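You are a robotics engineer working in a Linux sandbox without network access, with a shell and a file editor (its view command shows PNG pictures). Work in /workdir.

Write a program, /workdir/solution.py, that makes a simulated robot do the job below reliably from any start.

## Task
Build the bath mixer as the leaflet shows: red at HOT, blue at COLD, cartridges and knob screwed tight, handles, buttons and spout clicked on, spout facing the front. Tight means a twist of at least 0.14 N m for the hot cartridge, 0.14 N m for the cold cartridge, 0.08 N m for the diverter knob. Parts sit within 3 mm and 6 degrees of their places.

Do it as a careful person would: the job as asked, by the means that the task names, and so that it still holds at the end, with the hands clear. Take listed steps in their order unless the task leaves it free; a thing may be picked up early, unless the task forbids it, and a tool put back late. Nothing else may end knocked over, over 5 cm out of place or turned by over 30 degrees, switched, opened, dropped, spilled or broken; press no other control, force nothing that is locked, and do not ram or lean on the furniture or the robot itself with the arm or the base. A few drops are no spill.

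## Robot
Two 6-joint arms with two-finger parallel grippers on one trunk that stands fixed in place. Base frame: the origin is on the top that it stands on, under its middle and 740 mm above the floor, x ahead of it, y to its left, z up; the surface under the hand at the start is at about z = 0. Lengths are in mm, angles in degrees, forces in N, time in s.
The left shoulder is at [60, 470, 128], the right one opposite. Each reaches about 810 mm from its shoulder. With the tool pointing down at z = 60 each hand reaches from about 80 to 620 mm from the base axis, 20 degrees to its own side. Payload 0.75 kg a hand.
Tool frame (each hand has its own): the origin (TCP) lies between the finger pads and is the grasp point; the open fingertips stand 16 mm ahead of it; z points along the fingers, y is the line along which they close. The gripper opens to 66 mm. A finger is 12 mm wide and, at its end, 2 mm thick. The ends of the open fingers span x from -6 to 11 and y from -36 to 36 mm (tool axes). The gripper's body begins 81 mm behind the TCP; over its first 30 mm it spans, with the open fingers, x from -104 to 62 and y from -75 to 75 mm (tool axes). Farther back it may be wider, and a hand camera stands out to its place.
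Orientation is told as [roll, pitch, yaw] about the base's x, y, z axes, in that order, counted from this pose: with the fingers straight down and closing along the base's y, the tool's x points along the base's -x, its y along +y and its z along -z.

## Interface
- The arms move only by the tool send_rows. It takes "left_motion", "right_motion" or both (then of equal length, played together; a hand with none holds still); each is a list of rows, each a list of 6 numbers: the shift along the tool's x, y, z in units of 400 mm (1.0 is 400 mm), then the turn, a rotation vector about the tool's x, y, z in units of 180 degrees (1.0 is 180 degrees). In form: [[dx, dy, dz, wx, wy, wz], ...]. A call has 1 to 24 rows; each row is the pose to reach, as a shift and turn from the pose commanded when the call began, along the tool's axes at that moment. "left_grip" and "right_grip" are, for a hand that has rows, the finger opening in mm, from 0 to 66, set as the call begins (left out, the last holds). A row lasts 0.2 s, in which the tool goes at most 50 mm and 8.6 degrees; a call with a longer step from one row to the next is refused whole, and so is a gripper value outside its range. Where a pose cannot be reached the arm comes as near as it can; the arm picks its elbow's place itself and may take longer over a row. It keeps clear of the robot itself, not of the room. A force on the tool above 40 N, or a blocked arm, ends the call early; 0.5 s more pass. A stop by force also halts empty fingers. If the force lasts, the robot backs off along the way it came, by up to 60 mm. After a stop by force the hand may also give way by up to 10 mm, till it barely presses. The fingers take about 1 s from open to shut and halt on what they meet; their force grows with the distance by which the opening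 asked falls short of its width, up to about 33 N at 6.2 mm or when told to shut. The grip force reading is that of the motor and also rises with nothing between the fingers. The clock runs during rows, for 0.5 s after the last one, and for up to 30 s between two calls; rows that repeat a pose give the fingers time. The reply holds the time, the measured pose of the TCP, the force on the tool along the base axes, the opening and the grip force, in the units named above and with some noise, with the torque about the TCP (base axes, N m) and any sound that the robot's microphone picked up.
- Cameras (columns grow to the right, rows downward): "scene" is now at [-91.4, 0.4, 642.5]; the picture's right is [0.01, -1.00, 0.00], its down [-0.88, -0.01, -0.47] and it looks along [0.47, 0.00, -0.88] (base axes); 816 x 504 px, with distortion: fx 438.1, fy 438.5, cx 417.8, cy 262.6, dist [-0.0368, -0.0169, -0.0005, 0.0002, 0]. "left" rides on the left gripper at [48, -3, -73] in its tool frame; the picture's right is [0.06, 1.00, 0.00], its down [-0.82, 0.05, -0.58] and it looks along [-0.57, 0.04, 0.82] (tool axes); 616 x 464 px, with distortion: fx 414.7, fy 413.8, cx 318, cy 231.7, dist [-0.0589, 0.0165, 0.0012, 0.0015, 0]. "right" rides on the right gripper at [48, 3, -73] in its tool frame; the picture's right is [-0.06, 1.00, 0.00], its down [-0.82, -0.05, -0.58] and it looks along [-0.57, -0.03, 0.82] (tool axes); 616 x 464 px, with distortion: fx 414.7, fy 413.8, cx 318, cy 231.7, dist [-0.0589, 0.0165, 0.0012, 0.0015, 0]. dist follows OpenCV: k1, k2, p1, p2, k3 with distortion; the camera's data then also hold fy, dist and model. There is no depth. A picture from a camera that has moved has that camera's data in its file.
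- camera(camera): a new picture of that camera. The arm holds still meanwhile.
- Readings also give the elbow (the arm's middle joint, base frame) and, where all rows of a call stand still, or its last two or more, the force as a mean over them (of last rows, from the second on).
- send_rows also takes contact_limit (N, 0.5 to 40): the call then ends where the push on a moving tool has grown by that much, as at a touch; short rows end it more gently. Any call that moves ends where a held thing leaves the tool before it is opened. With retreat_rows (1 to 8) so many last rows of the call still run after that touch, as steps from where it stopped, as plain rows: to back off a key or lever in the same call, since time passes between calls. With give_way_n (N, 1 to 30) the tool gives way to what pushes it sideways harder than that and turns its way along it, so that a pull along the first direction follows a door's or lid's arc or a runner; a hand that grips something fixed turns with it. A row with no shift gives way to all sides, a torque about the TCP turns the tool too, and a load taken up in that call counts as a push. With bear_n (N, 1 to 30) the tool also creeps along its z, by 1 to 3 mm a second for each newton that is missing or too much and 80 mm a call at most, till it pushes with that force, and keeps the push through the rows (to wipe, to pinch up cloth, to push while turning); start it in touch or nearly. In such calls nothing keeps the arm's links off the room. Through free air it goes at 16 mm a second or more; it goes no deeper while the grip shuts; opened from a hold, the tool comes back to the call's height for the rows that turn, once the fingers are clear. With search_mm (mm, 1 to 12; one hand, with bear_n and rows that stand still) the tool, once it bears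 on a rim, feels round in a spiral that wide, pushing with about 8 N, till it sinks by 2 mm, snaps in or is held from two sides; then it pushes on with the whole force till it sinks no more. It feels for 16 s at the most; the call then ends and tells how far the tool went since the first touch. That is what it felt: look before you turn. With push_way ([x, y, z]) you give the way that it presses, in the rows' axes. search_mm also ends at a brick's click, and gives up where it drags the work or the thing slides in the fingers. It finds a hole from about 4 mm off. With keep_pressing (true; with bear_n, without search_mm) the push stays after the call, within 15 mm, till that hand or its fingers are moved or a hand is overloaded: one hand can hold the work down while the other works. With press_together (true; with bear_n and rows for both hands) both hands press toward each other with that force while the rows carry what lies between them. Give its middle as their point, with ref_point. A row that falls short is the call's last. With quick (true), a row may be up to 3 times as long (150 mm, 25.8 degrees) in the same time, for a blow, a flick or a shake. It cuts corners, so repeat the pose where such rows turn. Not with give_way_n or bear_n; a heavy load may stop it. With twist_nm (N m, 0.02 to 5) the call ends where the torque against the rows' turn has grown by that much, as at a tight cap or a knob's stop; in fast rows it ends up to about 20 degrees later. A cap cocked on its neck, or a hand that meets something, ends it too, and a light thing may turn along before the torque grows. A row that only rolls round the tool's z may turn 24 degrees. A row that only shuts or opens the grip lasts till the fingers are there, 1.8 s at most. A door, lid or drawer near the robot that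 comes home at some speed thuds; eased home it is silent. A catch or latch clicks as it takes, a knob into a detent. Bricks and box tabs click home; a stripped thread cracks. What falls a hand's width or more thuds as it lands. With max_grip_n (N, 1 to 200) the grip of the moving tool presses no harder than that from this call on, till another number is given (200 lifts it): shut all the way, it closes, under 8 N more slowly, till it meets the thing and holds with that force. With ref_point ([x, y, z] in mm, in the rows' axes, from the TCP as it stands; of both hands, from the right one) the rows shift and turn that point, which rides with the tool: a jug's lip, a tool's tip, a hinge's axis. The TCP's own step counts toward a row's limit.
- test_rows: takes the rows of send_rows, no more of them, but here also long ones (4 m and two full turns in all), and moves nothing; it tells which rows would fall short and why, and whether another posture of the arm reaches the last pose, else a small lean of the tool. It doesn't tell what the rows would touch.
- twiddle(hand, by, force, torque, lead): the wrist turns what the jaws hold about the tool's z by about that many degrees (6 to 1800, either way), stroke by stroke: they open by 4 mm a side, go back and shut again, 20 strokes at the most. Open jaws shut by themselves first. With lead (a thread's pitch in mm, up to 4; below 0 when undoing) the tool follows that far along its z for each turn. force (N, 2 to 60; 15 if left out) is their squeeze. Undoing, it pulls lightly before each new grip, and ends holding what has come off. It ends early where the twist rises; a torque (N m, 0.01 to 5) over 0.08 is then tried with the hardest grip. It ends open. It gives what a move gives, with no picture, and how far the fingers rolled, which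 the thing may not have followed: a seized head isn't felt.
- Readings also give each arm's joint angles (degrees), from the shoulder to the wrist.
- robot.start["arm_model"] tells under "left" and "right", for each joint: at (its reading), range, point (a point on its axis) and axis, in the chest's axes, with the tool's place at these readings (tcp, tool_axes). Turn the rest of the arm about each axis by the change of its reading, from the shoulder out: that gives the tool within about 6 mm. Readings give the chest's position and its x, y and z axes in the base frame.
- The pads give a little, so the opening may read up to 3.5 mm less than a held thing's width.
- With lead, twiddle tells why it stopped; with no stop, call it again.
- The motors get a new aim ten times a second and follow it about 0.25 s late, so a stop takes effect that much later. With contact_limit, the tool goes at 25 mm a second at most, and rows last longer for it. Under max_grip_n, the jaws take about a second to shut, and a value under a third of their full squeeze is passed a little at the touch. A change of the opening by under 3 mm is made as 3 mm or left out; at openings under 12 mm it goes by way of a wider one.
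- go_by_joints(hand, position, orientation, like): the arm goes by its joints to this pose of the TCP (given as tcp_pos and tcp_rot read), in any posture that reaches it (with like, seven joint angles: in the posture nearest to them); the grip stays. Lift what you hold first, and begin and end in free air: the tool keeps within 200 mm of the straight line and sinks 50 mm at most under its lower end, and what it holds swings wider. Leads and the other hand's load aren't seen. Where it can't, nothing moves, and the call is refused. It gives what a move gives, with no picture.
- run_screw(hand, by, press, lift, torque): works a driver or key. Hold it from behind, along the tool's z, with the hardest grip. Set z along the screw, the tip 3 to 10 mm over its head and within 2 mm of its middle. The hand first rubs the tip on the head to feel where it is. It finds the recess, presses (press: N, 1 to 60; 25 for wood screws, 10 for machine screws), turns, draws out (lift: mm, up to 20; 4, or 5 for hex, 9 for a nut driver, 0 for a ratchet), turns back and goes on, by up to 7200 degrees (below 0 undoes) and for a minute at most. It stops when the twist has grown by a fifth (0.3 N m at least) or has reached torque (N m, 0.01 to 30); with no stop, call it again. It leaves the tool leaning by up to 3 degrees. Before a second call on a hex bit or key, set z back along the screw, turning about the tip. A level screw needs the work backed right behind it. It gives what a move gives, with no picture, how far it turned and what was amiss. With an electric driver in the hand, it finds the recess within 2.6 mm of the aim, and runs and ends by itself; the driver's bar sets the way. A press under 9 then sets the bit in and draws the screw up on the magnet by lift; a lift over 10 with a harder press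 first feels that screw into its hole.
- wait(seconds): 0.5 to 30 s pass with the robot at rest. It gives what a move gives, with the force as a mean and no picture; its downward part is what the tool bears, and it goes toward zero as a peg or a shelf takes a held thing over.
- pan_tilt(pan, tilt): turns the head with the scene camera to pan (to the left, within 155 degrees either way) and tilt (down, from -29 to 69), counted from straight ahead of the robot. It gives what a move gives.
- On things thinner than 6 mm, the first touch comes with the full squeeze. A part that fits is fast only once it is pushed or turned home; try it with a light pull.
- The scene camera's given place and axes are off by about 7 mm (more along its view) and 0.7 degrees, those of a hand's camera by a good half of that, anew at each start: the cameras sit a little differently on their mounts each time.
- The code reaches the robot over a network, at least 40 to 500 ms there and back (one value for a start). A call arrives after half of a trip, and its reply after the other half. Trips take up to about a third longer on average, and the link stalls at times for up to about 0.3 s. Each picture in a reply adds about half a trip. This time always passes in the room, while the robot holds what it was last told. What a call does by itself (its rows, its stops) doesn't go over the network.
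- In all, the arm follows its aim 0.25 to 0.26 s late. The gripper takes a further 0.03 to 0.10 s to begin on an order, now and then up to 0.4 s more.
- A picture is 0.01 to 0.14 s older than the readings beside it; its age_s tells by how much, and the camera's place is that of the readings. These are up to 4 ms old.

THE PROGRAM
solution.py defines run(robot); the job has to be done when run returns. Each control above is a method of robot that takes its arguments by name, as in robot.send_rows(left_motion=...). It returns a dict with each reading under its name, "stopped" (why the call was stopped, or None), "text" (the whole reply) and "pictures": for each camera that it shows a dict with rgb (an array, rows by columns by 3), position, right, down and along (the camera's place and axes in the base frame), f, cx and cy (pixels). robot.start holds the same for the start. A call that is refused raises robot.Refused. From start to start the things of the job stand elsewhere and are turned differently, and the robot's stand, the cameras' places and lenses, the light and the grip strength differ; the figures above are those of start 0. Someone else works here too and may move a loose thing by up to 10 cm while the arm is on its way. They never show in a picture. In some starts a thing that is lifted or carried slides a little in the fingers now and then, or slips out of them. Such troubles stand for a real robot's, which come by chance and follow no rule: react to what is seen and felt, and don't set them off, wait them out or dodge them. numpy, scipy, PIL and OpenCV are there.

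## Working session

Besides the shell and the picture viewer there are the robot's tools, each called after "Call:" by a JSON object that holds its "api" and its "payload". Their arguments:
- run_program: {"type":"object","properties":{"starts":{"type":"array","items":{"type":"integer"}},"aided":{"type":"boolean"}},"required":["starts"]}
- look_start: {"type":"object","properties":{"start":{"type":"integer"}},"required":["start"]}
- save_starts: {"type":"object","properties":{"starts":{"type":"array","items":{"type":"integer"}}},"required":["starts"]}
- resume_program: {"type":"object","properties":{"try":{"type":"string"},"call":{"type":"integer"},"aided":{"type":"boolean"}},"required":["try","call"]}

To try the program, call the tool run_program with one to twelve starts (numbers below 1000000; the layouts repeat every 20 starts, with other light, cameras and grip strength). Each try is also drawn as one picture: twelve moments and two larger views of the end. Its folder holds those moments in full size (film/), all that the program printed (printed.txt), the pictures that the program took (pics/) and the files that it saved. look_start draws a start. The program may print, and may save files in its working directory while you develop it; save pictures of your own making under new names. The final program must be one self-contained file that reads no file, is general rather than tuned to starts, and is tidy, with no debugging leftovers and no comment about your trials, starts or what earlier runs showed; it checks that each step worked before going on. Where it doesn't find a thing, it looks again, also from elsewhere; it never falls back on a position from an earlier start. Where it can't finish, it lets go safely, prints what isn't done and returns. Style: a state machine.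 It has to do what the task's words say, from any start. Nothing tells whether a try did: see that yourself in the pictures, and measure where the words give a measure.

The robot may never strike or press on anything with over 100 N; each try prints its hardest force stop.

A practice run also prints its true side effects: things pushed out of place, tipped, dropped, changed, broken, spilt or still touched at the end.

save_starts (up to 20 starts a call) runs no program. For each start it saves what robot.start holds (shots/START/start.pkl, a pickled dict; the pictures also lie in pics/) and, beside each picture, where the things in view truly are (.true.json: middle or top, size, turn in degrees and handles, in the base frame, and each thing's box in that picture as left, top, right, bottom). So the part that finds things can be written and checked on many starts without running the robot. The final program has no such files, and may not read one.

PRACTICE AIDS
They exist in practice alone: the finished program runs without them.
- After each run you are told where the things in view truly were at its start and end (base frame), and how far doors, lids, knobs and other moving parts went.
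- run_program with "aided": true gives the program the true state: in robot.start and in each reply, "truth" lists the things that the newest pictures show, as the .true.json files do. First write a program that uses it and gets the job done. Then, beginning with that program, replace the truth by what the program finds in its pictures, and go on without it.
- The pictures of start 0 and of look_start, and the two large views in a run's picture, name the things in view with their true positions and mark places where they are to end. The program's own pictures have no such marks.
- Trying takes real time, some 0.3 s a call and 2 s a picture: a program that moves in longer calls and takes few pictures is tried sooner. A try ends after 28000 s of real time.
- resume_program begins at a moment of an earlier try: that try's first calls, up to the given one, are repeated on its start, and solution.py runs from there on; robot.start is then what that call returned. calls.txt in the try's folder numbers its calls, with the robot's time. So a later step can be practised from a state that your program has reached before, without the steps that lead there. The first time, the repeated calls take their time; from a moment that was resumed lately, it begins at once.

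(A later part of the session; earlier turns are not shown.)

View /workdir/pics/a.png

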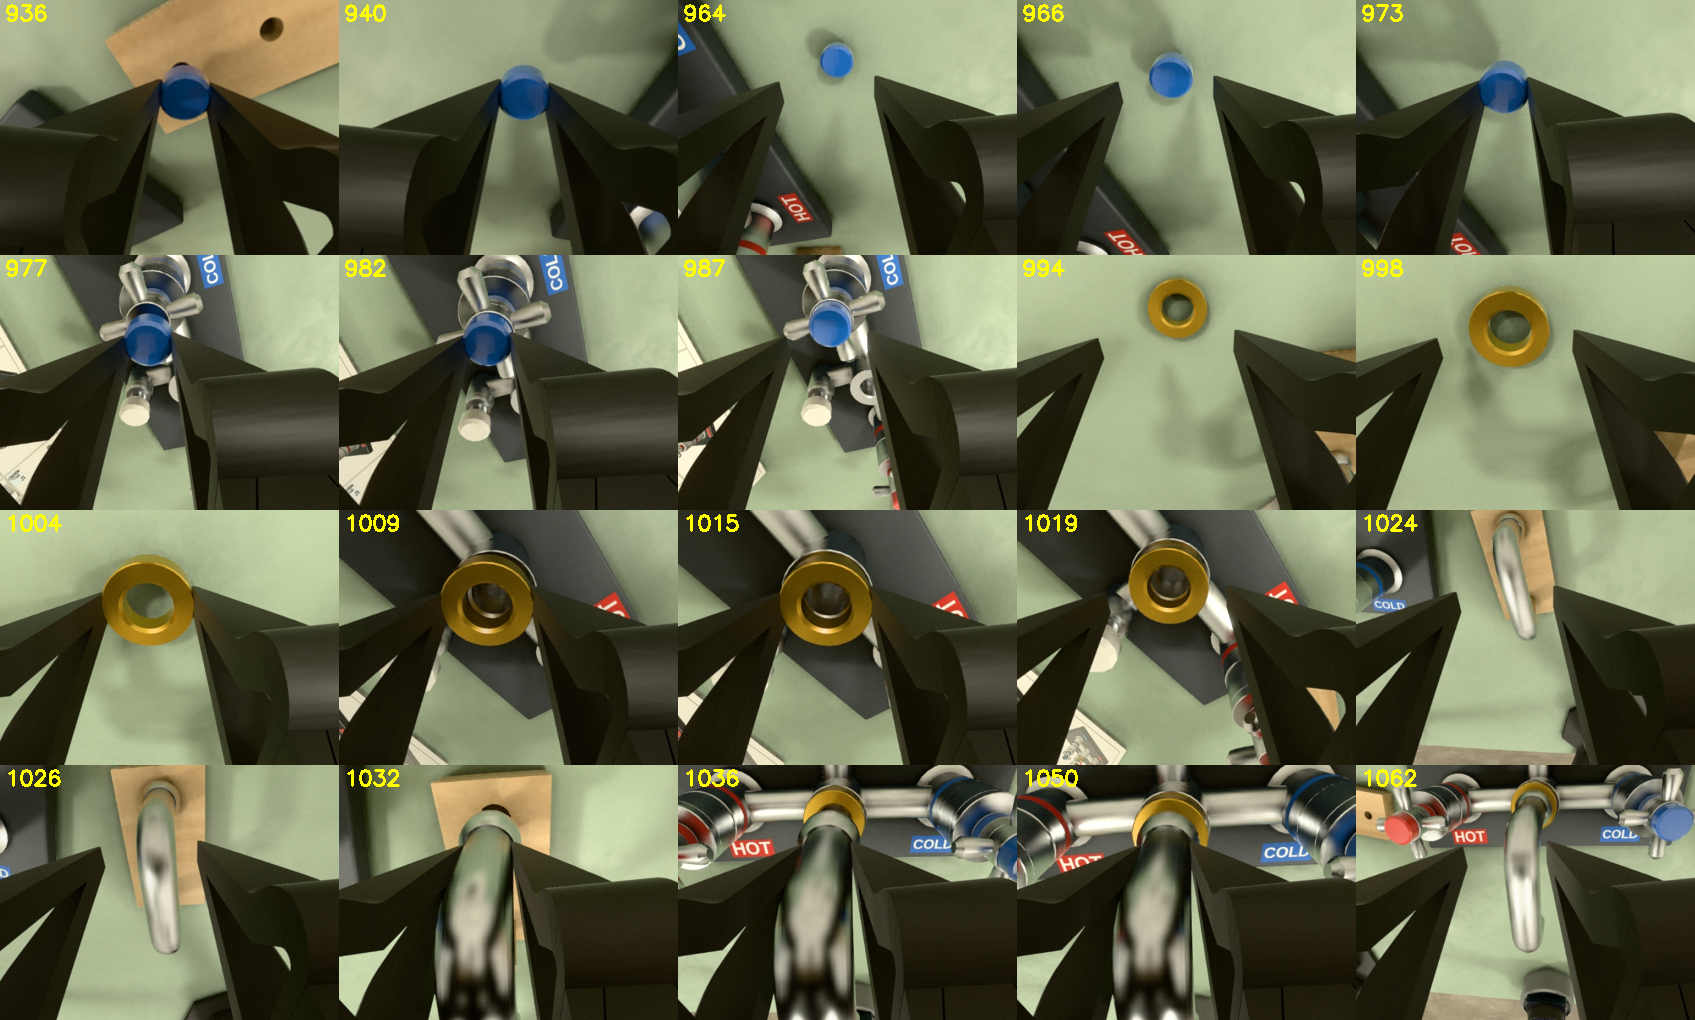

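```bash
cd /workdir/dev; wc src/*; sed -n 1,520p src/70_job.py
```

```text
    14     93    550 src/00_head.py
   215    967   7471 src/10_geometry.py
   284   1792  14680 src/20_vision.py
    67    558   3970 src/30_body.py
   174   1269   9272 src/35_parts.py
    78    641   4777 src/36_finding.py
   334   2152  17048 src/40_arm.py
   200   1459  11911 src/50_table.py
    37    247   1808 src/55_steps.py
   284   2162  15973 src/60_planning.py
   717   3931  35034 src/70_job.py
  2404  15271 122494 total
# ---------------------------------------------------------------- the job

class State(Enum):
    SURVEY = auto()         # find the body and the leaflet with the head camera
    CALIBRATE = auto()      # learn each arm's errors from pictures of the body
    SEARCH = auto()         # find the loose things with the head camera
    SCOUT = auto()          # look for a missing part with the hand cameras
    CHOOSE = auto()         # take the next step of the leaflet, a part and a plan for it
    APPROACH = auto()       # go over the part and find it with the hand camera
    DRAG = auto()           # draw it away from what leaves the fingers no room
    GRASP = auto()
    CARRY = auto()
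    SET_DOWN = auto()       # stand it on the table for the other arm or another grip
    NEST = auto()           # stand the spout in its block
    INSERT = auto()
    SCREW = auto()
    TIGHTEN = auto()
    PRESS = auto()          # press it home in the grip
    PUSH = auto()           # press it home with the fingertips
    RELEASE = auto()
    CHECK = auto()          # see that the part is home
    FINISH = auto()
    END = auto()


class Trouble(Exception):
    """Something did not work; the state tells where to go on."""

    def __init__(self, what, state):
        super().__init__(what)
        self.state = state


HEAD_VIEWS = ((0, 58), (25, 55), (-25, 55), (0, 45), (55, 62), (-55, 62), (0, 69))
MOST_TROUBLES = 40          # in one step
DRAG_GRIP = 10              # N
RUN_GRIP = 15               # N; in a quick stroke the jaws slip on a part before its thread can come to harm
TIGHT_GRIP = 24             # N
MOST_PUSH = 32              # N
# How a part may have moved in the jaws, a little or much: its slides, pitches and rolls, and how far aside.
SLIPS = ((-3, 0, 3), (-5, 0, 5), (0,), 6), (range(-8, 9, 4), range(-24, 25, 8), (0,), 10)
SPOUT_SLIPS = ((0,), np.arange(-3, 4, 1.5), (-3, 0, 3), 4), ((-4, 0, 4), np.arange(-24, 25, 1.5), (-4, 0, 4), 6)
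PROBES = np.array([[0, 0, 0], [2.5, 0, 0], [-2.5, 0, 0], [0, 2.2, 0], [0, -2.2, 0], [4.5, 0, 0], [-4.5, 0, 0]])


class Job:
    def __init__(self, robot):
        self.robot = robot
        self.arms = [Arm(robot, "left"), Arm(robot, "right")]
        self.table = Table(self.arms)
        self.planner = Planner(self.table, self.arms)
        self.steps = LEAFLET
        self.plan = None
        self.held = None            # the pose of the thing in the hand, in the tool's frame
        self.fast = False           # this step's part is screwed tight or has clicked
        self.placed = False         # it has been let go on the body and is not checked yet
        self.seat = 0.0             # the height at which the part that is being screwed in should get tight
        self.frictions = []         # the twists of its free strokes
        self.parked = set()
        self.onlookers = set()      # the arms that have had a look at the chosen part
        self.troubles = 0
        self.misses = 0             # how often this step's part has not gone in

    def run(self, state=State.SURVEY):
        while state is not State.END:
            #D state = dev_state(self, state)
            try:
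                state = getattr(self, state.name.lower())()
            except (Trouble, self.robot.Refused) as trouble:
                print(f"{self.step.name if self.step else 'end'}: {trouble}")
                self.troubles += 1
                state = getattr(trouble, "state", State.SEARCH)
                if self.troubles > MOST_TROUBLES:
                    state = State.FINISH if self.troubles < MOST_TROUBLES + 8 else State.END
        undone = [step.name for step in self.steps if step not in self.table.mounted]
        print("Not done: " + ", ".join(undone) if undone else "The mixer is built.")

    @property
    def step(self):
        return next((step for step in self.steps if step not in self.table.mounted), None)

    @property
    def arm(self):
        return self.plan.arm

    @property
    def thing(self):
        return self.plan.thing

    def candidates(self):
        """The loose parts that may do for this step, the likeliest first."""
        step = self.step
        side = self.table.body.R[:, 1] * np.sign(step.at[1])
        return sorted(filter(step.takes, self.table.loose), key=lambda thing: (
            -abs(thing.colour), -thing.moves, -thing.redness * step.colour, -thing.pose.p @ side))

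    # ---- getting about

    def travel(self, arm, goal):
        """Takes an arm to a pose, after the other one has made way."""
        for other in self.arms:
            if other is not arm:
                self.park(other)
        self.parked.discard(arm)
        self.go(arm, goal)

    def go(self, arm, goal):
        carrying = self.held is not None and arm is self.arm
        load = self.held(self.thing.shape.hull) if carrying else None
        solids = self.table.solids() + [solid for other in self.arms if other is not arm for solid in other.solids()]
        legs = route(arm, goal, solids, load)
        if legs is None:
            arm.move(aloft(arm, arm.tool, min(arm.tool.p[2] + 40, 260)))
            raise Trouble("no free way for the arm", State.SEARCH)
        for leg in legs:
            if not arm.follow(leg, 32 if carrying else 44):
                stop = arm.reply["stopped"]
                #D dev_reply(arm)
                self.feel_held()
                raise Trouble(f"the arm was {stop}", State.SEARCH)

    def park(self, arm):
        if arm not in self.parked:
            side = np.sign(arm.chain.shoulder[1])
            self.go(arm, Pose(arm.chain.shoulder + [110, 190 * side, 110], rotation(60 * side * Z) @ DOWN))
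            self.parked.add(arm)

    # ---- looking

    def head_views(self):
        """Pictures of the head camera from one direction after another, set right by the body in them."""
        for arm in self.arms:
            self.park(arm)
        for pan, tilt in np.roll(HEAD_VIEWS, -(self.troubles // 6 % 4), axis=0).tolist():
            self.robot.pan_tilt(pan=pan, tilt=tilt)
            view = View(self.robot.camera(camera="scene")["pictures"]["scene"])
            view.screens = [solid for arm in self.arms for solid in arm.solids()]
            fit = find_body(view, self.table.assembly_outline)
            #D dev('head', fit.pose.p, fit.pose.yaw, fit.support, fit.count)
            if fit.support > 0.4:
                moved = norm((fit.pose.p - self.table.body.p)[:2]) > 14 + 0.4 * abs(pan)
                if moved or abs(wrap(fit.pose.yaw - self.table.body.yaw)) > 3:
                    self.table.body = Pose.upright(fit.pose.p * [1, 1, 0], fit.pose.yaw)
                view.pose = view.pose.shifted(self.table.body.p - fit.pose.p)
                yield view

    def sight_body(self, view):
        """The body as a hand's picture shows it, level, and true at the place of this step."""
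        body, outline = self.table.body, self.table.assembly_outline
        at = np.array([*self.step.at, self.step.entry])
        for doubt in (1, 3):
            fit = fit_body(view, outline, body, doubt, view.screens)
            fit = refine(view, outline, fit.pose, 3 * doubt, 0.3 * doubt, view.screens, (2,), body)
            #D dev('body', fit.pose(at) - body(at), wrap(fit.pose.yaw - body.yaw), fit.support, fit.count)
            if fit.support > 0.38 and fit.count > 40:
                seen = Pose.upright(fit.pose(at), fit.pose.yaw) @ Pose(-at)
                self.table.body = Pose(seen.p * [1, 1, 0], seen.R)
                return seen
        self.arm.move(self.arm.tool.shifted(self.clearance() * Z), 10)
        raise Trouble("the body is not where it was", State.SEARCH)

    def clearance(self):
        """How far the hand has to go up for its part to be clear of the place of this step."""
        return 0 if self.held is None else max(self.plan.step.over + HOVER - (self.arm.tool @ self.held).p[2], 0)

    def sight_held(self, margin=0.1):
        """Measures how the thing lies in the hand; a new pose has to fit better by that margin. Gives the picture."""
        arm, shape = self.arm, self.thing.shape
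        self.feel_held()
        view = arm.look()
        pose, view.pose = view.pose, arm.camera(arm.errors)
        screens = [solid.at(arm.tool.inv()) for solid in self.table.assembly()[1:] + [
            block.solids[0] for block in self.table.all_of(*NESTS)] if solid.distance(view.eye[None])[0] > 0]
        kept = judged(view, shape, refine(view, shape.outline, self.held, 0.3, 0.3, screens, (2,)))
        for slides, pitches, rolls, reach in SPOUT_SLIPS if shape is SPOUT else SLIPS:
            guesses = [(self.held @ Pose(R=rotation(roll * Z))).turned(rotation(pitch * Y), PAD_MIDDLE * Z)
                       .shifted(slide * Z) for slide in slides for pitch in pitches for roll in rolls]
            seen = fit_thing(view, shape, guesses, reach, screens, (3, 1, 4), (1, 3, 3), level=False, keep=6)
            #D dev('held', seen.pose.p - self.held.p, rotation_vector(seen.pose.R @ self.held.R.T), seen.support, kept.support, seen.score, seen.redness, arm.gap)
            if seen.evidence > max(0.4, kept.evidence + margin):
                self.held, kept = seen.pose, seen
            if kept.support > (0.7 if shape is SPOUT else 0.55):
                break
            margin = max(margin, 0.15)
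        self.thing.note_colour(kept.redness)
        view.pose, view.screens = pose, shape.at(arm.tool @ self.held)
        return view

    def uncover(self, points):
        """Moves the hand aside, so that its camera sees these points past the fingers and the held thing."""
        arm, view = self.arm, self.sight_held()

        def in_sight(shift):
            shown = view.shows(view.project(seen_past(points - shift, view.screens, view.eye)))
            return shown.sum() / len(points) - norm(shift) / 300

        shifts = (10 + 15 * (self.troubles % 4)) * Z + np.arange(-40, 65, 5)[:, None] * unit(arm.tool.R[:, 0] * [1, 1, 0])
        #D dev('uncover', max(shifts, key=in_sight), max(map(in_sight, shifts)))
        arm.move(aloft(arm, arm.tool.shifted(max(shifts, key=in_sight)), 0), 12)

    def sight_target(self, margin=0.1):
        """Looks at the held part and at its place. Gives the tool's pose that sets it there."""
        plan = self.plan
        yaw = plan.target.yaw - self.table.body.yaw
        view = self.sight_held(margin)
        body = self.sight_body(view)
        if plan.step.shape is SPOUT and self.clearance() < 6:
            self.confirm_collar(view, body)
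        plan.target = body @ Pose.upright([*plan.step.at, plan.step.rest], yaw)
        # How the spout is turned about its pipe is known better from the grasp than from so close a picture.
        turned = np.clip((plan.grip @ self.held).yaw, -4, 4) if plan.step.shape is SPOUT else 0
        return plan.target @ Pose(R=rotation(turned * Z)) @ self.held.inv()

    def confirm_collar(self, view, body):
        """The collar lies loose till the spout is through it. If it has been pushed aside, its step is open again."""
        step = next(step for step in self.steps if step.shape is COLLAR)
        home = body @ self.table.mounted[step].pose
        shown = view.shows(view.project(seen_past(home(COLLAR.paints["brass"]), view.screens, view.eye)))
        if shown.sum() > 4 and fit_thing(view, COLLAR, [home], 6, view.screens, (4, 4, 1), keep=5).score < 0.2:
            del self.table.mounted[step]
            self.table.loose.append(Thing(COLLAR, home))
            self.table.note_spill()
            raise Trouble("it has left its place", State.CHOOSE)

    def inspect(self):
        """Looks at the part on the body, if need be from three sides. Gives the body, the part's home and the part."""
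        arm, step, thing = self.arm, self.step, self.thing
        for turn in (0, 65, -65):
            over = backed_off(arm, thing, (thing.pose @ self.plan.grip).turned(rotation(turn * Z), thing.pose.p))
            if norm(over.p - arm.tool.p) > 20 or norm(rotation_vector(over.R @ arm.tool.R.T)) > 15:
                if turn and not arm.reaches(over):
                    continue
                self.travel(arm, over)
            view = arm.look()
            view.screens = thing.solids
            body = self.sight_body(view)
            home = Pose.upright(body([*step.at, step.home]), thing.pose.yaw)
            seen = sight_on_body(view, step, home, self.table.assembly())
            if seen:
                break
        return body, home, seen

    # ---- handling

    def feel_held(self):
        """Raises a trouble if the thing has left the hand."""
        if self.held is None:
            return
        if self.arm.reply["stopped"]:
            self.arm.pause()
        if self.arm.gap < self.thing.shape.width - 7:
            over_place = self.plan.step is self.step and norm((self.arm.tool.p - self.plan.target.p)[:2]) < 20
            if self.arm.gap > 2 and not over_place:
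                # It has fallen only a little way, and the jaws have shut on a thinner part of it.
                self.let_go(self.arm.tool @ self.held)
                self.table.drop(self.thing)
            self.held, self.table.carried = None, []
            self.table.note_spill()
            raise Trouble("the part slipped out of the hand", State.RELEASE if over_place else State.SEARCH)

    def has_slid(self):
        slid = self.plan.grip @ self.held
        return norm(slid.p) > 3.5 or norm(rotation_vector(slid.R)) > 5

    def come_over(self):
        """Brings the hand right over its grip on the thing, and looks a last time."""
        arm, thing = self.arm, self.thing
        self.travel(arm, backed_off(arm, thing, thing.pose @ self.plan.grip))
        if not self.table.update(arm.look(), thing, 6):
            thing.doubts += 1
            if thing.doubts % 2 == 0:
                self.forget(thing)
            raise Trouble("the part is not under the hand", State.CHOOSE)

    def descend(self, thing, grip):
        """Goes down on a thing that the hand stands over. Gives by how much the hand misses the grip."""
        arm, tool = self.arm, thing.pose @ grip
        arm.settle(backed_off(arm, thing, tool), 2, 6, 2)
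        arm.move(tool @ Pose(-4 * Z), 12)
        if norm(arm.tool.p - tool.p) < 12:
            arm.settle(tool)
        #D dev('at grasp', (tool.inv() @ arm.tool).p)
        miss = norm(arm.tool.p - tool.p)
        if miss >= 5 and (thing.fallen or self.troubles > 1):
            arm.barred.append(arm.joints(tool))
        return miss

    def take(self, thing, grip):
        arm, miss = self.arm, self.descend(thing, grip)
        if miss < 5:
            arm.shut()
        #D dev('grip', arm.gap, arm.reply[arm.side + '_gripper_force'])
        if miss >= 5 or not -6 < arm.gap - thing.shape.width < 5:
            gap = arm.gap
            self.let_go(thing.pose)
            if gap < 3:
                self.forget(thing)
                self.table.note_spill()
            raise Trouble(f"no grip: the hand was {miss:.0f} mm off, the jaws {gap:.0f} mm apart", State.CHOOSE)
        self.held, self.fast, arm.sounds = arm.tool.inv() @ thing.pose, False, ""
        self.held.p[1] = grip.inv().p[1]
        self.table.drop(thing)
        self.table.carried = [thing]

    def let_go(self, pose):
        """Leaves the thing at that pose and draws the hand back."""
        arm, thing = self.arm, self.thing
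        arm.relax()
        arm.open(thing.shape.width + 14)
        thing.pose, self.held, self.table.carried = pose, None, []
        if thing not in self.table.loose:
            self.table.loose.append(thing)
        arm.move(backed_off(arm, thing, arm.tool), 12)

    def leave(self, pose):
        """Lets go of a thing on its way. From the third stop on, each counts as a trouble."""
        self.troubles += self.thing.moves > 1
        self.thing.moves += 1
        self.let_go(pose)

    def hover(self, tool, above):
        if not self.arm.reaches(above.shifted(-HOVER / 2 * Z)) or not self.arm.reaches(tool):
            raise Trouble("the place is out of reach in this grip", State.CHOOSE)
        self.arm.settle(above, 1.5, 4, 2)

    def lower(self, tool, touch, most=9.0):
        """Lines the tool up over a pose and lowers it there; at the height touch the part may meet something."""
        self.arm.line_up(tool, touch)
        self.arm.lower(tool, touch, most)
        self.feel_held()

    def probe(self, tool, touch):
        """Feeling round would tip the long spout in the jaws, so it is lowered lightly, elsewhere after each miss."""
        aside = rotation((heading(tool.R[:, 1]) + 90) * Z) @ PROBES[self.misses % len(PROBES)]
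        self.lower(tool.shifted(aside), touch, 4.5)

    def press_down(self):
        """Pushes ever harder, till the part clicks or the push is as hard as it may be."""
        arm, axis = self.arm, self.arm.tool
        for push in range(8, 50, 4):
            if self.clicked() or arm.push > (MOST_PUSH if self.step.clicks else 12) or not arm.bear(axis, 1.5, push):
                break
            #D dev('press', push, arm.tool.p - (self.plan.target @ self.plan.grip).p, arm.reply[arm.side + '_wrist_force'], arm.gap, arm.sounds)
        self.fast = self.clicked()

    def clicked(self):
        return self.step.clicks and self.arm.sounds.rfind("snap") > self.arm.sounds.rfind("pop")

    def turn(self, angle, **options):
        """Rolls the hand and lets the target sink along the thread. Tells whether nothing stopped it."""
        arm, target, before = self.arm, self.plan.target, self.arm.q[5]
        free = arm.roll(angle, **options)
        sunk = (arm.q[5] - before) / 360 * self.step.pitch
        self.plan.target = target.shifted(-min(sunk, max(target.p[2] - self.seat, 0)) * Z)
        self.feel_held()
        return free

    def regrip(self, force):
        """Opens, rolls back to other flats of the part that is being screwed in, and grips again."""
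        arm, period, tool = self.arm, self.step.shape.period, self.plan.target @ self.plan.grip
        roll = arm.q[5] - period * ((arm.q[5] + 165) // period)
        arm.open(self.step.shape.width + 13)
        arm.roll(roll - arm.q[5])
        axis = tool(PAD_MIDDLE * Z)
        tool = arm.actual(np.r_[arm.joints(tool)[:5], roll])
        arm.settle(tool.shifted(axis - tool(PAD_MIDDLE * Z)), 1.2, 2.0, 4)
        arm.relax(0.1)
        arm.shut(force)

    # ---- the states

    def survey(self):
        for view in self.head_views():
            self.table.note_leaflet(view)
            return State.CALIBRATE
        raise Trouble("the mixer body is not in sight", State.SURVEY)

    def calibrate(self):
        body = self.table.body
        for arm in self.arms:
            arm.sightings, arm.errors = [], 0 * ERRORS
            out = (body.p - arm.chain.shoulder) * [1, 1, 0]
            radius = min(norm(out) - 70, 460)
            for back, height, turn, doubt in ((0, 200, 0, 7), (120, 170, 15, 3)):
                place = arm.chain.shoulder * [1, 1, 0] + unit(out) * (radius - back) + height * Z
                self.travel(arm, Pose(place, rotation((heading(out) + turn + wrap(17 * self.troubles, 60)) * Z) @ DOWN))
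                fit = fit_body(arm.look(), self.table.assembly_outline, body, doubt + min(self.troubles, 3))
                #D dev('calibrate', fit.pose.p - body.p, fit.support, fit.count, arm.mount_support)
                if fit.support < 0.5 or arm.mount_support < 0.65:
                    raise Trouble("the hand camera does not find the body or the fingers", State.SURVEY)
                arm.calibrate(fit, body)
        self.table.place_robot(self.arms)
        return State.SEARCH

    def search(self):
        if not all(arm.sightings for arm in self.arms):
            return State.SURVEY
        for count, view in enumerate(self.head_views()):
            if count == 0:
                self.table.note_leaflet(view)
            self.table.confirm(view)
            self.table.survey(view, thorough=count >= 2)
            #D dev_table(self)
            enough = self.held is not None or self.placed or self.candidates()
            if enough and (count >= 2 or not any(self.table.missing(shape) for shape in STOCK)):
                break
        self.feel_held()
        return State.CHOOSE if self.held is not None or self.placed or self.candidates() else State.SCOUT

    def scout(self):
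        for arm in self.arms:
            out = heading(self.table.body.p - arm.chain.shoulder)
            inward = -np.sign(arm.chain.shoulder[1])
            arm.open(OPEN)
            for turn, radius in ((0, 440), (22, 330), (-22, 440), (-48, 340), (0, 220)):
                bearing = rotation((out + turn * inward) * Z)
                self.travel(arm, Pose(arm.chain.shoulder * [1, 1, 0] + bearing @ [radius, 0, 210], bearing @ DOWN))
                self.table.survey(arm.look(), [self.step.shape])
                #D dev_table(self)
                if self.candidates():
                    return State.CHOOSE
        self.table.forget_all()
        self.troubles += 3
        raise Trouble("the part is not in sight", State.SEARCH)

    def choose(self):
        step = self.step
        if step is None or self.troubles > MOST_TROUBLES:
            return State.FINISH
        if self.placed:
            return State.CHECK
        if self.held is not None:
            self.plan_for_held()
            return State.CARRY
        if not self.candidates():
            return State.SEARCH
        self.plan_for(self.candidates()[0])
        self.onlookers = set()
        return State.APPROACH

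    def plan_for(self, thing):
        while plan := self.planner.mounting(self.step, thing) or self.planner.dragging(thing):
            tool = thing.pose @ plan.grip
            if plan.arm.clears_body(tool) and plan.arm.clears_body(backed_off(plan.arm, thing, tool)):
                self.plan = plan
                #D dev_plan(self)
                return
        self.forget(thing)
        raise Trouble("no hand can take the part", State.SEARCH)

    def plan_for_held(self, wanted=True):
        arm, thing, step, grip = self.arm, self.thing, self.step, self.held.inv()
        wanted = wanted and step.takes(thing) and not thing.fallen
        plan = self.planner.fitting(arm, thing, grip, step) if wanted else None
        if plan is None and not thing.fallen:
            plan = self.planner.relay(arm, thing, grip, 0, self.planner.finishes(step, thing, False))
        for tilt in stages(thing):
            plan = plan or self.planner.relay(arm, thing, grip, tilt)
        if plan is None:
            raise Trouble("no place for the part in the hand", State.SEARCH)
        self.plan = plan
        #D dev_plan(self)

    def forget(self, thing):
        self.table.drop(thing)
        self.table.refuted.append(thing)

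    def approach(self):
        arm, thing = self.arm, self.thing
        self.travel(arm, overlook(arm, thing, self.plan.grip))
        arm.open(opening(thing.shape))
        view = arm.look()
        if not self.table.update(view, thing, 22):
            self.table.drop(thing)
            self.table.survey(view, [thing.shape])
            self.table.refuted.append(thing)
            #D dev_table(self)
            raise Trouble("the part is not as it was seen",
                          State.SEARCH if self.table.missing(thing.shape) else State.CHOOSE)
        if thing not in self.candidates()[:1]:
            self.troubles += 1
            return State.CHOOSE
        self.onlookers.add(arm)
        self.plan_for(thing)
        return State.APPROACH if self.arm not in self.onlookers else State.DRAG if self.plan.gap else State.GRASP

    def drag(self):
        arm, thing, plan = self.arm, self.thing, self.plan
        way = plan.target.p - thing.pose.p
        self.come_over()
        arm.open(plan.gap)
        if self.descend(thing, plan.grip) < 5:
            arm.shut(DRAG_GRIP)
            arm.move(arm.tool.shifted(way + 2 * Z), 6)
            arm.open(plan.gap)
            thing.pose = thing.pose.shifted(way)
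        arm.move(backed_off(arm, thing, arm.tool), 12)
        raise Trouble("the part had to be drawn clear", State.CHOOSE)

    def grasp(self):
        arm, thing, grip = self.arm, self.thing, self.plan.grip
        self.come_over()
        if thing not in self.candidates():
            raise Trouble("the part has the other colour", State.CHOOSE)
        lift = self.planner.lift(thing)
        self.take(thing, grip)
        arm.move(arm.tool.shifted(lift * Z), 12)
        view = self.sight_held(-0.05)
        if thing.shape is SPOUT:
            # If it falls back, the jaws shut on its pipe again and feel nothing amiss.
            left, held = (refine(view, SPOUT.outline, pose, 1.5, 1, reaches=(4, 3, 2)).support
                          for pose in (thing.pose, arm.tool @ self.held))
            if left > max(held + 0.1, 0.3):
                self.let_go(thing.pose)
                raise Trouble("the part did not come along", State.CHOOSE)
        return State.CARRY

    def carry(self):
        if self.has_slid() or self.plan.step is self.step and not self.step.takes(self.thing):
            self.plan_for_held(wanted=not self.step.twist)
```

```bash
cd /workdir/dev; sed -n 520,720p src/70_job.py; cat src/55_steps.py
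```

```text
            self.plan_for_held(wanted=not self.step.twist)
        arm, plan = self.arm, self.plan
        step = plan.step
        height = step.over - step.rest + HOVER if step else self.planner.lift(Thing(self.thing.shape, plan.target)) + 7
        self.travel(arm, aloft(arm, plan.target.shifted(height * Z) @ self.held.inv(), 0))
        return State.NEST if step is NESTING else State.INSERT if step else State.SET_DOWN

    def set_down(self):
        target = self.plan.target
        self.sight_held()
        self.lower(target.shifted(-1.5 * Z) @ self.held.inv(), 1.5)
        foot = (self.arm.tool @ self.held).p * [1, 1, 0]
        self.leave(Pose(foot + target.p * Z, target.R) if target.tilt > 20 else Pose.upright(foot, target.yaw))
        return State.CHOOSE

    def nest(self):
        arm, block = self.arm, self.table.all_of(SPOUT_BLOCK)[0]
        depth, yaw = NESTING.entry - NESTING.rest, self.plan.target.yaw - block.pose.yaw
        self.uncover(block.pose(corners(24, 15, NESTING.entry) + SPOUT_NEST.p * [1, 1, 0]))
        if not self.table.update(self.sight_held(), block, 22, 0.3):
            self.table.drop(block)
            raise Trouble("the block is not where it was", State.SEARCH)
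        target = block.pose @ Pose.upright([*NESTING.at, NESTING.rest], yaw)
        tool = target @ self.held.inv()
        above = tool.shifted((depth + HOVER) * Z)
        self.hover(tool, above)
        self.probe(tool, depth)
        self.sight_held()
        spout = arm.tool @ self.held
        #D dev('nested', spout.p - target.p, spout.tilt)
        if norm(spout.p - target.p) > 10 or spout.tilt > 8:
            self.misses += 1
            arm.relax()
            arm.move(above, 10)
            raise Trouble("the spout does not go into its block", State.NEST)
        self.misses = 0
        self.leave(target.shifted((NESTING.home - NESTING.rest) * Z))
        return State.CHOOSE

    def insert(self):
        arm, step = self.arm, self.plan.step
        depth = step.entry - step.rest
        probing = step.shape is SPOUT
        for _ in range(3):
            tool = self.sight_target()
            above = tool.shifted((step.over + HOVER - step.rest) * Z)
            if norm((above.p - arm.tool.p)[:2]) < 4 and norm(rotation_vector(above.R @ arm.tool.R.T)) < 3:
                break
            self.hover(tool, above)
        if probing:
            self.probe(tool, depth)
        else:
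            self.lower(tool, depth)
        for last in (probing, True):
            # A black seat cannot be measured in its dark bore, and the fingertips may meet the port before it is down.
            tool = self.sight_target(1 if step.shape is SEAT else 0.1)
            short = min(arm.height(tool), arm.tool(FINGER)[:, 2].min() - PORT_TOP)
            #D dev('inserted', arm.tool.p - tool.p, short, arm.sounds)
            if short < 2.6 or self.clicked() or last and short < depth - 8:
                break
            if last:
                self.misses += 1
                arm.relax()
                arm.move(arm.tool.shifted(self.clearance() * Z), 10)
                if self.misses % (len(PROBES) if probing else 3):
                    raise Trouble(f"the part stopped {short:.0f} mm short", State.INSERT)
                self.plan_for_held(wanted=False)
                raise Trouble("the part does not go in, and is set down for a fresh look", State.CARRY)
            arm.seek(tool)
        self.seat = self.plan.target.p[2] - (step.rest - step.home)
        self.plan.grip = seated(step.shape, self.plan.grip.R)
        return State.SCREW if step.twist else State.PRESS if step.clicks else State.RELEASE

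    def screw(self):
        """Runs the part down its thread in long strokes, to a little short of its seat."""
        arm, step = self.arm, self.step
        self.frictions = []
        if self.has_slid():
            self.regrip(RUN_GRIP)
        arm.relax(1, 2)
        arm.shut(RUN_GRIP)
        while (left := (self.plan.target.p[2] - self.seat) / step.pitch * 360 - 30) > 5:
            free = self.turn(min(left, 140 - arm.aim[5]), twist_nm=0.12)
            #D dev('stroke', left, arm.twist, arm.tool.p - (self.plan.target @ self.plan.grip).p, arm.gap, arm.reply['stopped'] and 'stopped')
            if not free:
                break
            self.frictions.append(arm.twist)
            if arm.aim[5] > 139:
                self.regrip(RUN_GRIP)
        return State.TIGHTEN

    def tighten(self):
        """Turns on in small steps till the twist, less the wrist's own friction, has twice been what is wanted."""
        arm, step = self.arm, self.step
        wanted = step.twist + float(np.clip(np.median(self.frictions or [0.05]), 0.02, 0.08))
        self.regrip(TIGHT_GRIP)
        gap, twists = arm.gap, [0.0]
        while len(twists) < 160 and not self.fast:
            if arm.aim[5] > 160 or abs(arm.gap - gap) > 1.5:
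                self.regrip(TIGHT_GRIP)
                gap = arm.gap
            self.turn(5 if twists[-1] < 0.6 * wanted else 2.5 if twists[-1] < wanted else 1)
            twists.append(arm.twist)
            #D dev('tighten', arm.q[5], arm.twist, wanted, arm.gap, arm.sounds)
            self.fast = twists[-1] > wanted and twists[-2] > wanted - 0.03
        return State.RELEASE

    def press(self):
        self.press_down()
        return State.RELEASE

    def push(self):
        arm, thing = self.arm, self.thing
        gap, height = thing.shape.crown
        arm.open(gap)
        self.lower(thing.pose.shifted((height - thing.shape.tips) * Z) @ self.plan.grip, 0)
        self.press_down()
        arm.relax()
        arm.move(arm.tool.shifted(6 * Z), 6)
        return State.RELEASE

    def release(self):
        self.let_go(self.plan.target)
        self.placed = True
        return State.CHECK

    def check(self):
        arm, step, thing, shape = self.arm, self.step, self.thing, self.step.shape
        body, home, seen = self.inspect()
        self.placed = False
        if step.clicks:
            self.fast = self.fast and self.clicked()
        if seen is None and self.fast:
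            seen = Thing(shape, home)
        #D dev('check', seen and seen.pose.p - home.p, seen and wrap(seen.pose.yaw - body.yaw, shape.period or 1), seen and seen.support, seen and seen.score, seen and seen.redness, self.fast)
        if seen is None:
            self.table.drop(thing)
            self.table.note_spill()
            raise Trouble("the part is not on the body", State.SEARCH)
        thing.pose = self.plan.target = seen.pose
        thing.moves += 1
        aside, high = norm((seen.pose.p - home.p)[:2]), seen.pose.p[2] - home.p[2]
        askew = abs(wrap(seen.pose.yaw - body.yaw, shape.period)) if step.clicks and shape.period else 0
        if aside > 2.6 or askew > 5.5 or high > max(step.entry - step.home - 2, 3):
            raise Trouble(f"the part is {aside:.0f} mm aside, {high:.0f} mm high, {askew:.0f} degrees askew",
                          State.CHOOSE)
        if step.twist and (high > 3 or not self.fast):
            self.take(thing, self.plan.grip)
            self.seat = home.p[2] + 2
            raise Trouble("the part is not screwed home", State.SCREW)
        if not self.fast and (step.clicks or high > 2.6):
            raise Trouble("the part is not pressed home", State.PUSH if shape.crown else State.CHOOSE)
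        self.table.drop(thing)
        self.table.mounted[step] = Thing(shape, Pose.upright([*step.at, step.home], seen.pose.yaw - body.yaw))
        self.troubles = self.misses = 0
        print(f"{step.name}: mounted")
        return State.CHOOSE

    def finish(self):
        if self.held is not None:
            self.arm.move(self.arm.tool.shifted(self.planner.lift(self.thing) * Z), 10)
            self.plan = Plan(self.arm, self.thing, self.held.inv(), self.thing.pose, 0)     # back where it was
            return State.CARRY
        for arm in self.arms:
            self.park(arm)
        return State.END


def sight_on_body(view, step, home, screens):
    """The part of a step where it has been let go, at its home or above it; None if it is not there."""
    if step.shape is SEAT:
        return sight_seat(view, home, home.shifted((PORT_TOP - step.home) * Z), screens)
    rises, period = np.arange(0, step.entry - step.home + 3, 3), step.shape.period
    reach, shift = (6, (4, 4, 1)) if step.shape is COLLAR else (2, (0.7, 0.7, 4))
    turns = wrap(np.arange(0, period, 10), period) if step.twist else np.arange(-9, 10, 1.5) if period else [0]
    guesses = [home @ Pose.upright(rise * Z, turn) for rise in rises for turn in turns]
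    seen = fit_thing(view, step.shape, guesses, reach, screens, shift, keep=5)
    return seen if seen.support > 0.4 and seen.score > 0.12 else None


def sight_seat(view, home, top, screens):
    """A valve seat at its home, standing on the top of its port or cocked in the port's mouth, or None."""
    # At home it is too deep to be seen well, but it blackens the bore and leaves its far edge in sight.
    facing = Pose.upright(top.p, heading(top.p - view.eye) - 72)
    edge = refine(view, lambda eye: circle(10.5, -1.5)[:16], facing, 0.4, 0.1, reaches=(3, 2)).support
    if edge > 0.6 and np.sum(1 - view.match("black", top(corners(12, 7, -2)))) < 1.5:
        return Thing(SEAT, home)
    tipped = [top @ Pose(R=rotation(tip)) @ Pose(-SEAT.middle) for tip in corners(8, 28, 0)]
    cocked = max(fit_thing(view, SEAT, [guess], 3, screens, 1.5, (8, 8, 1), level=False).support for guess in tipped)
    standing = fit_thing(view, SEAT, [top], 14, screens, (4, 4, 1), keep=5)
    #D dev('seat', cocked, standing.support, edge)
    if standing.support > max(cocked, 0.6):
        return standing
    return Thing(SEAT, top.shifted(-5 * Z)) if cocked > 0.65 or edge < 0.4 else None


def run(robot):
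    Job(robot).run()
# ---------------------------------------------------------------- the steps of the leaflet

@dataclass(eq=False)
class Step:
    """One part to mount. The heights are those of the part's foot."""
    name: str
    shape: Shape
    at: tuple               # its axis in the body's frame
    over: float             # the highest thing that it has to pass over
    entry: float            # here it meets its hole or its stem
    rest: float             # this far the hand lowers it without force
    home: float             # here it ends
    colour: int = 0
    twist: float = 0.0      # screwed this tight, in N m; well over what is asked, as the reading is rough
    pitch: float = 0.0      # of its thread
    clicks: bool = False

    def takes(self, thing):
        return thing.shape is self.shape and thing.colour * self.colour >= 0


def pair(shape, *heights, marked=False, **fastening):
    return [Step(f"{port} {shape.name}", shape, PORTS[port], *heights, colour * marked, **fastening)
            for port, colour in (("hot", RED), ("cold", BLUE))]


LEAFLET = (pair(SEAT, 78, 78, 72.5, 53)
           + pair(CARTRIDGE, 78, 78, 72, 66, marked=True, twist=0.25, pitch=2)
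           + pair(SHROUD, 124, 99, 79, 78)
           + [Step("diverter knob", KNOB, DIVERTER, 83, 83, 75.5, 69.5, twist=0.13, pitch=1)]
           + pair(HANDLE, 124, 124, 110, 108.3, marked=True, clicks=True)
           + pair(BUTTON, 135.5, 135.5, 130, 128.5, marked=True, clicks=True)
           + [Step("collar", COLLAR, PORTS["hub"], 78, 78, 78, 78),
              Step("spout", SPOUT, PORTS["hub"], 89, 89, 68.5, 66, clicks=True)])

# A spout that lies on its side is first stood up in its block; this step is in the block's frame.
NESTING = Step("spout into its block", SPOUT, tuple(SPOUT_NEST.p[:2]), 27, 27, 6, 5)
```

```bash
cd /workdir/dev; cat src/60_planning.py
```

```text
# ---------------------------------------------------------------- planning

PAD_MIDDLE = 12.0       # the jaws bear on a part this far ahead of the TCP
HANDY_SPOT = np.array([200, 0, 0])      # in easy reach of both arms
EASY_COST = 10.0        # a plan with no more awkwardness than this is taken at once
RELAY_COST = 14.0       # setting a part down on the way is worth this much awkwardness


def seated(shape, axes, slide=0.0):
    """The tool's pose in a part's frame, when it has these axes and the part sits well between its pads."""
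    return Pose((shape.tips + TIPS - PAD_MIDDLE + slide) * Z, axes) @ Pose([-shape.seat, 0, -PAD_MIDDLE])


def grasp(shape, yaw, lean, slide=0.0):
    """A grip in which the tool leans about the line along which the jaws close."""
    return seated(shape, rotation(yaw * Z) @ DOWN @ rotation(lean * Y), slide)


def grasp_yaws(thing):
    shape = thing.shape
    if 20 < thing.pose.tilt < 160 and shape is not HANDLE:
        level = heading(np.cross(Z, thing.pose.R.T @ Z)) - 90
        return [level, level + 180]
    if shape is SPOUT:
        return [shape.jaws + offset for offset in (0, -9, 9, -12, 12)]
    return shape.jaws + np.arange(0, 360, shape.period or 15)


def stages(thing):
    """The tilts at which a thing may be set down, best first. A hand can tip it by little more than 90 degrees."""
    return [90, 180] if thing.pose.tilt > 120 else [0, 8, thing.pose.tilt] if thing.fallen else [0]


def holds(thing, tilt):
    """The leans and slides of the grips in which a thing may be brought to that tilt, best first."""
    now = thing.pose.tilt if thing.fallen else 0
    leans = [lean for lean in range(-175, 181, 5) if max(abs(abs(lean) - now), abs(abs(lean) - tilt)) < 56]
    ideal = 0 if thing.shape is HANDLE and tilt < 20 else (now + tilt) / 2      # the spokes leave little room to lean
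    slides = (-5, -7) if now > 120 else (0, 12, 24) if thing.shape is SPOUT and now else (0,)
    return [(lean, slide) for slide in slides for lean in sorted(leans, key=lambda lean: abs(abs(lean) - ideal))[:15]]


def opening(shape):
    return min(shape.width + 20, OPEN)


def backed_off(arm, thing, tool):
    """The tool drawn back till the fingertips are clear of the thing, leaning as the arm's reach demands."""
    local = tool.inv()(thing.pose(thing.shape.hull))
    between = local[np.abs(local[:, 0]) < 30, 2]
    back = max(TIPS - between.min(initial=TIPS) + HOVER, 0)
    tool = tool @ Pose(-back * Z)
    axis = unit(np.cross(Z, arm.chain.shoulder - tool.p))
    leaning = (tool.turned(rotation(lean * axis), tool(TIPS * Z)) for lean in np.arange(0, back / 6, 1.5))
    return next((pose for pose in leaning if arm.reaches(pose)), tool)


def aloft(arm, pose, level, radius=1e3):
    """The pose raised to that level and drawn toward the shoulder till it is within reach and radius."""
    pose = pose.shifted(max(level - pose.p[2], 0) * Z)
    inward = (arm.chain.shoulder - pose.p) * [1, 1, 0]
    for drawn in np.arange(max(norm(inward) - radius, 0), max(norm(inward) - 200, 1), 8):
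        if arm.reaches(pose.shifted(unit(inward) * drawn)):
            return pose.shifted(unit(inward) * drawn)
    return pose


def overlook(arm, thing, grip):
    """An upright pose that has the whole thing in the camera's view: turned like that grip, or else outward."""
    axes, points = (thing.pose @ grip).R, thing.pose(thing.shape.hull)
    level = points[:, 2].max() + 60 + thing.shape.span / 3
    outward = rotation(heading(thing.middle - arm.chain.shoulder) * Z) @ DOWN
    for axes in [rotation(turn * Z) @ turn_onto(axes[:, 2], -Z) @ axes for turn in (0, -10, 10)] + [outward]:
        overhang = max(((points - thing.middle) @ axes[:, 0]).max() - 25, 0)
        pose = Pose(thing.middle * [1, 1, 0] + overhang * axes[:, 0] + level * Z, axes)
        if arm.reaches(pose):
            break
    return aloft(arm, pose, level)


def awkwardness(arm, poses, gap, solids):
    """How near the arm comes to its limits and to other things at these poses; inf if too near."""
    joints = np.array([arm.joints(pose) for pose in poses])
    if not all(arm.allows(q) for q in joints) or abs(joints[0, 5]) > 169:
        return np.inf
    room = np.min([arm.room(q, gap, solids) for q in joints[:2]], axis=0)
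    if room.min() < 0.5:
        return np.inf
    crowding, roll = np.maximum(12 - room[1:], 0), abs(joints[0, 5])
    stretch = max(40 - joints[:, 2].min(), 0) / 3 + max(28 - joints[-1, 2], 0)
    return (0.1 * (crowding ** 2).max() + roll / 70 + max(roll - 163, 0) + stretch
            + max(joints[:, 2].max() - 148, 0) / 2 + max(joints[:, 4].max() - 110, 0) / 3)


@dataclass
class Plan:
    """How to move a thing: grip is the tool in its frame, target its pose when it is down."""
    arm: Arm
    thing: Thing
    grip: Pose
    target: Pose
    cost: float
    step: Step = None       # none if it only goes to another place on the table
    gap: float = 0.0        # the opening of the jaws, if they only drag it


def cheapest(plans):
    return min((plan for plan in plans if plan and plan.cost < np.inf), key=lambda plan: plan.cost, default=None)


class Planner:
    """Chooses the arm, the grip and the way for moving one thing."""

    def __init__(self, table, arms):
        self.table, self.arms = table, arms

    def lift(self, thing):
        """How far a thing has to go straight up before it is free."""
        plumb = thing.middle * [1, 1, 0] + np.arange(0, 160, 2)[:, None] * Z
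        under = np.min([solid.distance(plumb) for solid in self.table.solids(thing)], axis=0) < 2
        return max(plumb[under, 2].max() - thing.pose(thing.shape.hull)[:, 2].min(), 0) + 12

    def pick_cost(self, arm, thing, grip, pose):
        tool, there = pose @ grip, Thing(thing.shape, pose)
        poses = [tool, backed_off(arm, there, tool), tool.shifted(28 * Z)]
        return awkwardness(arm, poses, opening(thing.shape), self.table.solids(thing) + there.solids)

    def put_cost(self, arm, thing, grip, target, rise):
        tool, there = target.shifted(1.5 * Z) @ grip, Thing(thing.shape, target)
        poses = [tool, backed_off(arm, there, tool), tool.shifted(rise * Z)]
        return awkwardness(arm, poses, thing.shape.width + 14, self.table.solids(thing))

    def best_pick(self, arm, thing, lean, slide=0.0):
        grips, pose = [grasp(thing.shape, yaw, lean, slide) for yaw in grasp_yaws(thing)], self.table.rested(thing)
        return min(((self.pick_cost(arm, thing, grip, pose), grip) for grip in grips), key=lambda pair: pair[0])

    def fitting(self, arm, thing, grip, step, cost=0.0):
        """The best of the equal ways in which a part in this grip can go onto the body."""
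        plans = []
        for yaw in np.arange(0, 360, thing.shape.period if step.clicks and thing.shape.period else 20):
            target = self.table.body @ Pose.upright([*step.at, step.rest], yaw)
            put = self.put_cost(arm, thing, grip, target, step.over + HOVER - step.rest)
            # The camera, which looks along the tool's -x, is best turned to the middle of the body.
            put += 2 + 2 * (target @ grip).R[:, 0] @ unit((self.table.body([*PORTS["hub"], step.rest]) - target.p))
            if step.twist:
                put += max(arm.joints(target @ grip)[5] + 20, 0) / 40
            plans.append(Plan(arm, thing, grip, target, cost + put, step))
        return cheapest(plans)

    def finishes(self, step, thing, picked):
        """The best plan to mount a part, either picked where it is or as if it stood at hand."""
        shape, best = thing.shape, None
        for lean in sorted(range(-16, 17, 2), key=abs):
            price = abs(lean) * (2.0 if step.twist or shape is HANDLE else 0.7)
            for arm in self.arms:
                pick, grip = self.best_pick(arm, thing, lean) if picked else (0, grasp(shape, shape.jaws, lean))
                if price + pick < (best.cost if best else np.inf):
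                    best = cheapest([best, self.fitting(arm, thing, grip, step, price + pick)])
        return best

    def mounting(self, step, thing):
        """The plan that brings a part onto the body or, failing that, to a better place."""
        finish = self.finishes(step, thing, False)
        direct = None if thing.fallen else self.finishes(step, thing, True)
        patience = np.inf if thing.shape is SPOUT else RELAY_COST * (1 + 2 * thing.moves)
        if not finish or direct and direct.cost < finish.cost + patience:
            return direct
        best = None
        for tilt, price in zip(stages(thing), (0, 2, 10)):
            if thing.fallen and abs(tilt - thing.pose.tilt) < 30:
                price += 2 * RELAY_COST * thing.moves       # such a move only gains room, and once should do
            for hold in holds(thing, tilt):
                for arm in self.arms:
                    cost, grip = self.best_pick(arm, thing, *hold)
                    if price + cost + 1 < (best.cost if best else np.inf):
                        relay = self.relay(arm, thing, grip, tilt, None if thing.fallen else finish, price + cost)
                        best = cheapest([best, relay])
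                if best and (best.cost < EASY_COST or not thing.fallen):
                    return best
        return best or direct

    def relay(self, arm, thing, grip, tilt, finish=None, cost=0.0):
        """Sets a part down at that tilt, for the arm of the finishing plan or else for the same arm."""
        if thing.shape is SPOUT and tilt < 20:
            return self.nesting(arm, thing, grip, cost)
        jaws = grip.R[:, 1]
        lie = rotation(np.copysign(tilt, np.cross(Z, grip.R[:, 2]) @ jaws) * jaws)
        spots = [spot for spot in self.free_spots(thing, finish.target.p * [1, 1, 0] if finish else thing.middle)
                 if all(norm((spot - a.chain.shoulder)[:2]) < 545 for a in (arm, finish.arm if finish else arm))]
        best = None
        for rank, spot in enumerate(spots[:12] + spots[12:140:8]):
            price = cost + rank / 2 + (self.handiness(finish, spot) if finish else 0)
            for yaw in np.arange(0, 360, 30) if price < np.inf else ():
                there = Thing(thing.shape, thing.shape.resting(rotation(yaw * Z) @ lie).shifted(spot))
                total = price + self.put_cost(arm, thing, grip, there.pose, 20)
                if total < (best.cost if best else np.inf) and not finish:
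                    total += self.next_pick_cost(arm, thing, there)
                best = cheapest([best, Plan(arm, thing, grip, there.pose, total)])
            if best and best.cost < cost + 10:
                break
        return best

    def nesting(self, arm, thing, grip, cost):
        """Stands the spout in its block, if possible with its outlet on the post."""
        plans = []
        for block in self.table.all_of(SPOUT_BLOCK):
            others = self.table.solids(block)[1:] if thing in self.table.carried else self.table.assembly()
            for yaw in np.arange(-180, 180, 15):
                target = block.pose @ Pose.upright([*NESTING.at, NESTING.rest], yaw)
                if gaps(target(SPOUT.hull), others).min() > 15:
                    put = self.put_cost(arm, thing, grip, target, NESTING.over + HOVER) + 16 * (yaw != 0)
                    put += 6 * ((target @ grip).R[2, 0] < -0.3)     # from under the hand the camera sees little
                    plans.append(Plan(arm, thing, grip, target, cost + put, NESTING))
        return cheapest(plans)

    def free_spots(self, thing, near):
        """Places on the table with room for a thing and a hand, those on its way first."""
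        spots = np.mgrid[110:520:20, -400:401:20, 10:11].reshape(3, -1).T.astype(float)
        room = np.min([solid.distance(spots) for solid in self.table.solids(thing)[1:]], axis=0) - thing.shape.span / 2
        spots, room = spots[room > 22] * [1, 1, 0], room[room > 22]
        way = np.linalg.norm(spots - thing.pose.p, axis=1) / 2 + np.linalg.norm(spots - near, axis=1)
        return spots[np.argsort(way + 4 * np.maximum(50 - room, 0))]

    def handiness(self, finish, spot):
        """What it would cost to pick the thing from that spot for the finishing plan."""
        return min(self.pick_cost(finish.arm, finish.thing, finish.grip, Pose.upright(spot, yaw))
                   for yaw in np.arange(0, 360, 30))

    def next_pick_cost(self, arm, thing, there):
        """What it would cost to pick the thing from there for its next stage."""
        lean, slide = holds(there, stages(there)[0])[0] if there.shape is not HANDLE else (there.pose.tilt / 2, 0)
        return min(self.pick_cost(arm, thing, grasp(thing.shape, yaw, sign * lean, slide), there.pose)
                   for yaw in grasp_yaws(there)[::1 + len(grasp_yaws(there)) // 8] for sign in (1, -1))

    def dragging(self, thing):
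        """The plan that draws a thing away from what it lies against, by whatever part of it the jaws have room for."""
        solids, points = self.table.solids(thing), np.vstack([solid.skin(5) for solid in thing.solids])

        def crowding(way):
            shortfall = [np.maximum(20 - gaps(points + share * way, solids[1:]), 0) for share in (0.3, 0.6, 1)]
            return np.sum(np.square(shortfall)) / 20 + norm(thing.middle + way - HANDY_SPOT)

        way, plans = min(corners(12, 45, 0), key=crowding), []
        for solid in thing.solids[::1 + len(thing.solids) // 6]:
            for yaw, lean in ((yaw, lean) for yaw in range(0, 360, 15) for lean in (0, -30, 30)):
                tips = Pose([*solid.middle[:2], max(solid.middle[2] - 7, points[:, 2].min() + 4)],
                            rotation(yaw * Z) @ DOWN @ rotation(lean * Y))
                local = tips.inv()(points)
                across = local[np.abs(local[:, 0]) < 8, 1]
                tool = tips @ Pose([-3.4, (across.min() + across.max()) / 2, -TIPS])
                gap = min(np.ptp(across) + 11, OPEN)
                for arm in self.arms:
                    cost = gap / 8 + abs(lean) / 5 + awkwardness(arm, [tool, tool @ Pose(-40 * Z)], gap,
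                                                                 solids + thing.solids)
                    if cost < np.inf:
                        cost += awkwardness(arm, [tool.shifted(way), tool.shifted(way + 30 * Z)], gap, solids)
                    plans.append(Plan(arm, thing, thing.pose.inv() @ tool, thing.pose.shifted(way), cost, gap=gap))
        return cheapest(plans)


def route(arm, goal, solids, load=None):
    """Legs of joint paths to the goal: up, across and down, as low as is safe. None if there is no way."""
    start, ends = arm.tool, [arm.q, arm.joints(goal)]
    end_room = [arm.room(q, arm.gap, solids, load).min() for q in ends]
    best = np.inf, None
    for level, radius in [(level, 1e3) for level in (0, 100, 135, 170, 205, 240)] + [(240, 380), (280, 280)]:
        up, over = aloft(arm, start, level, radius), aloft(arm, goal, level, radius)
        first, last = arm.joints(up), arm.joints(over)
        count = int(np.max(np.abs(last - first) * np.maximum(LEVER, 2)) / 26) + 1
        legs = [arm.straight(start, up), list(np.linspace(first, last, count + 1)[1:]), arm.straight(over, goal)]
        path = [q for leg in legs for q in leg]
        if not np.all((np.array(path) > JOINT_LOW - 4) & (np.array(path) < JOINT_HIGH + 2)):
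            continue
        shortfall = 0.0
        for q in path:
            room = arm.room(q, arm.gap, solids, load).min()
            wanted = min([26] + [ease + 0.3 * norm((q - end) * LEVER) for ease, end in zip(end_room, ends)])
            shortfall += max(wanted - room, 0) ** 2 if room > min(2, *end_room) - 1 else np.inf
        if shortfall + level / 10 < best[0]:
            moving = [norm(up.p - start.p) > 3, True, norm(over.p - goal.p) > 3]
            best = shortfall + level / 10, [leg for leg, moves in zip(legs, moving) if moves]
        if shortfall < 4:
            break
    return best[1]
```

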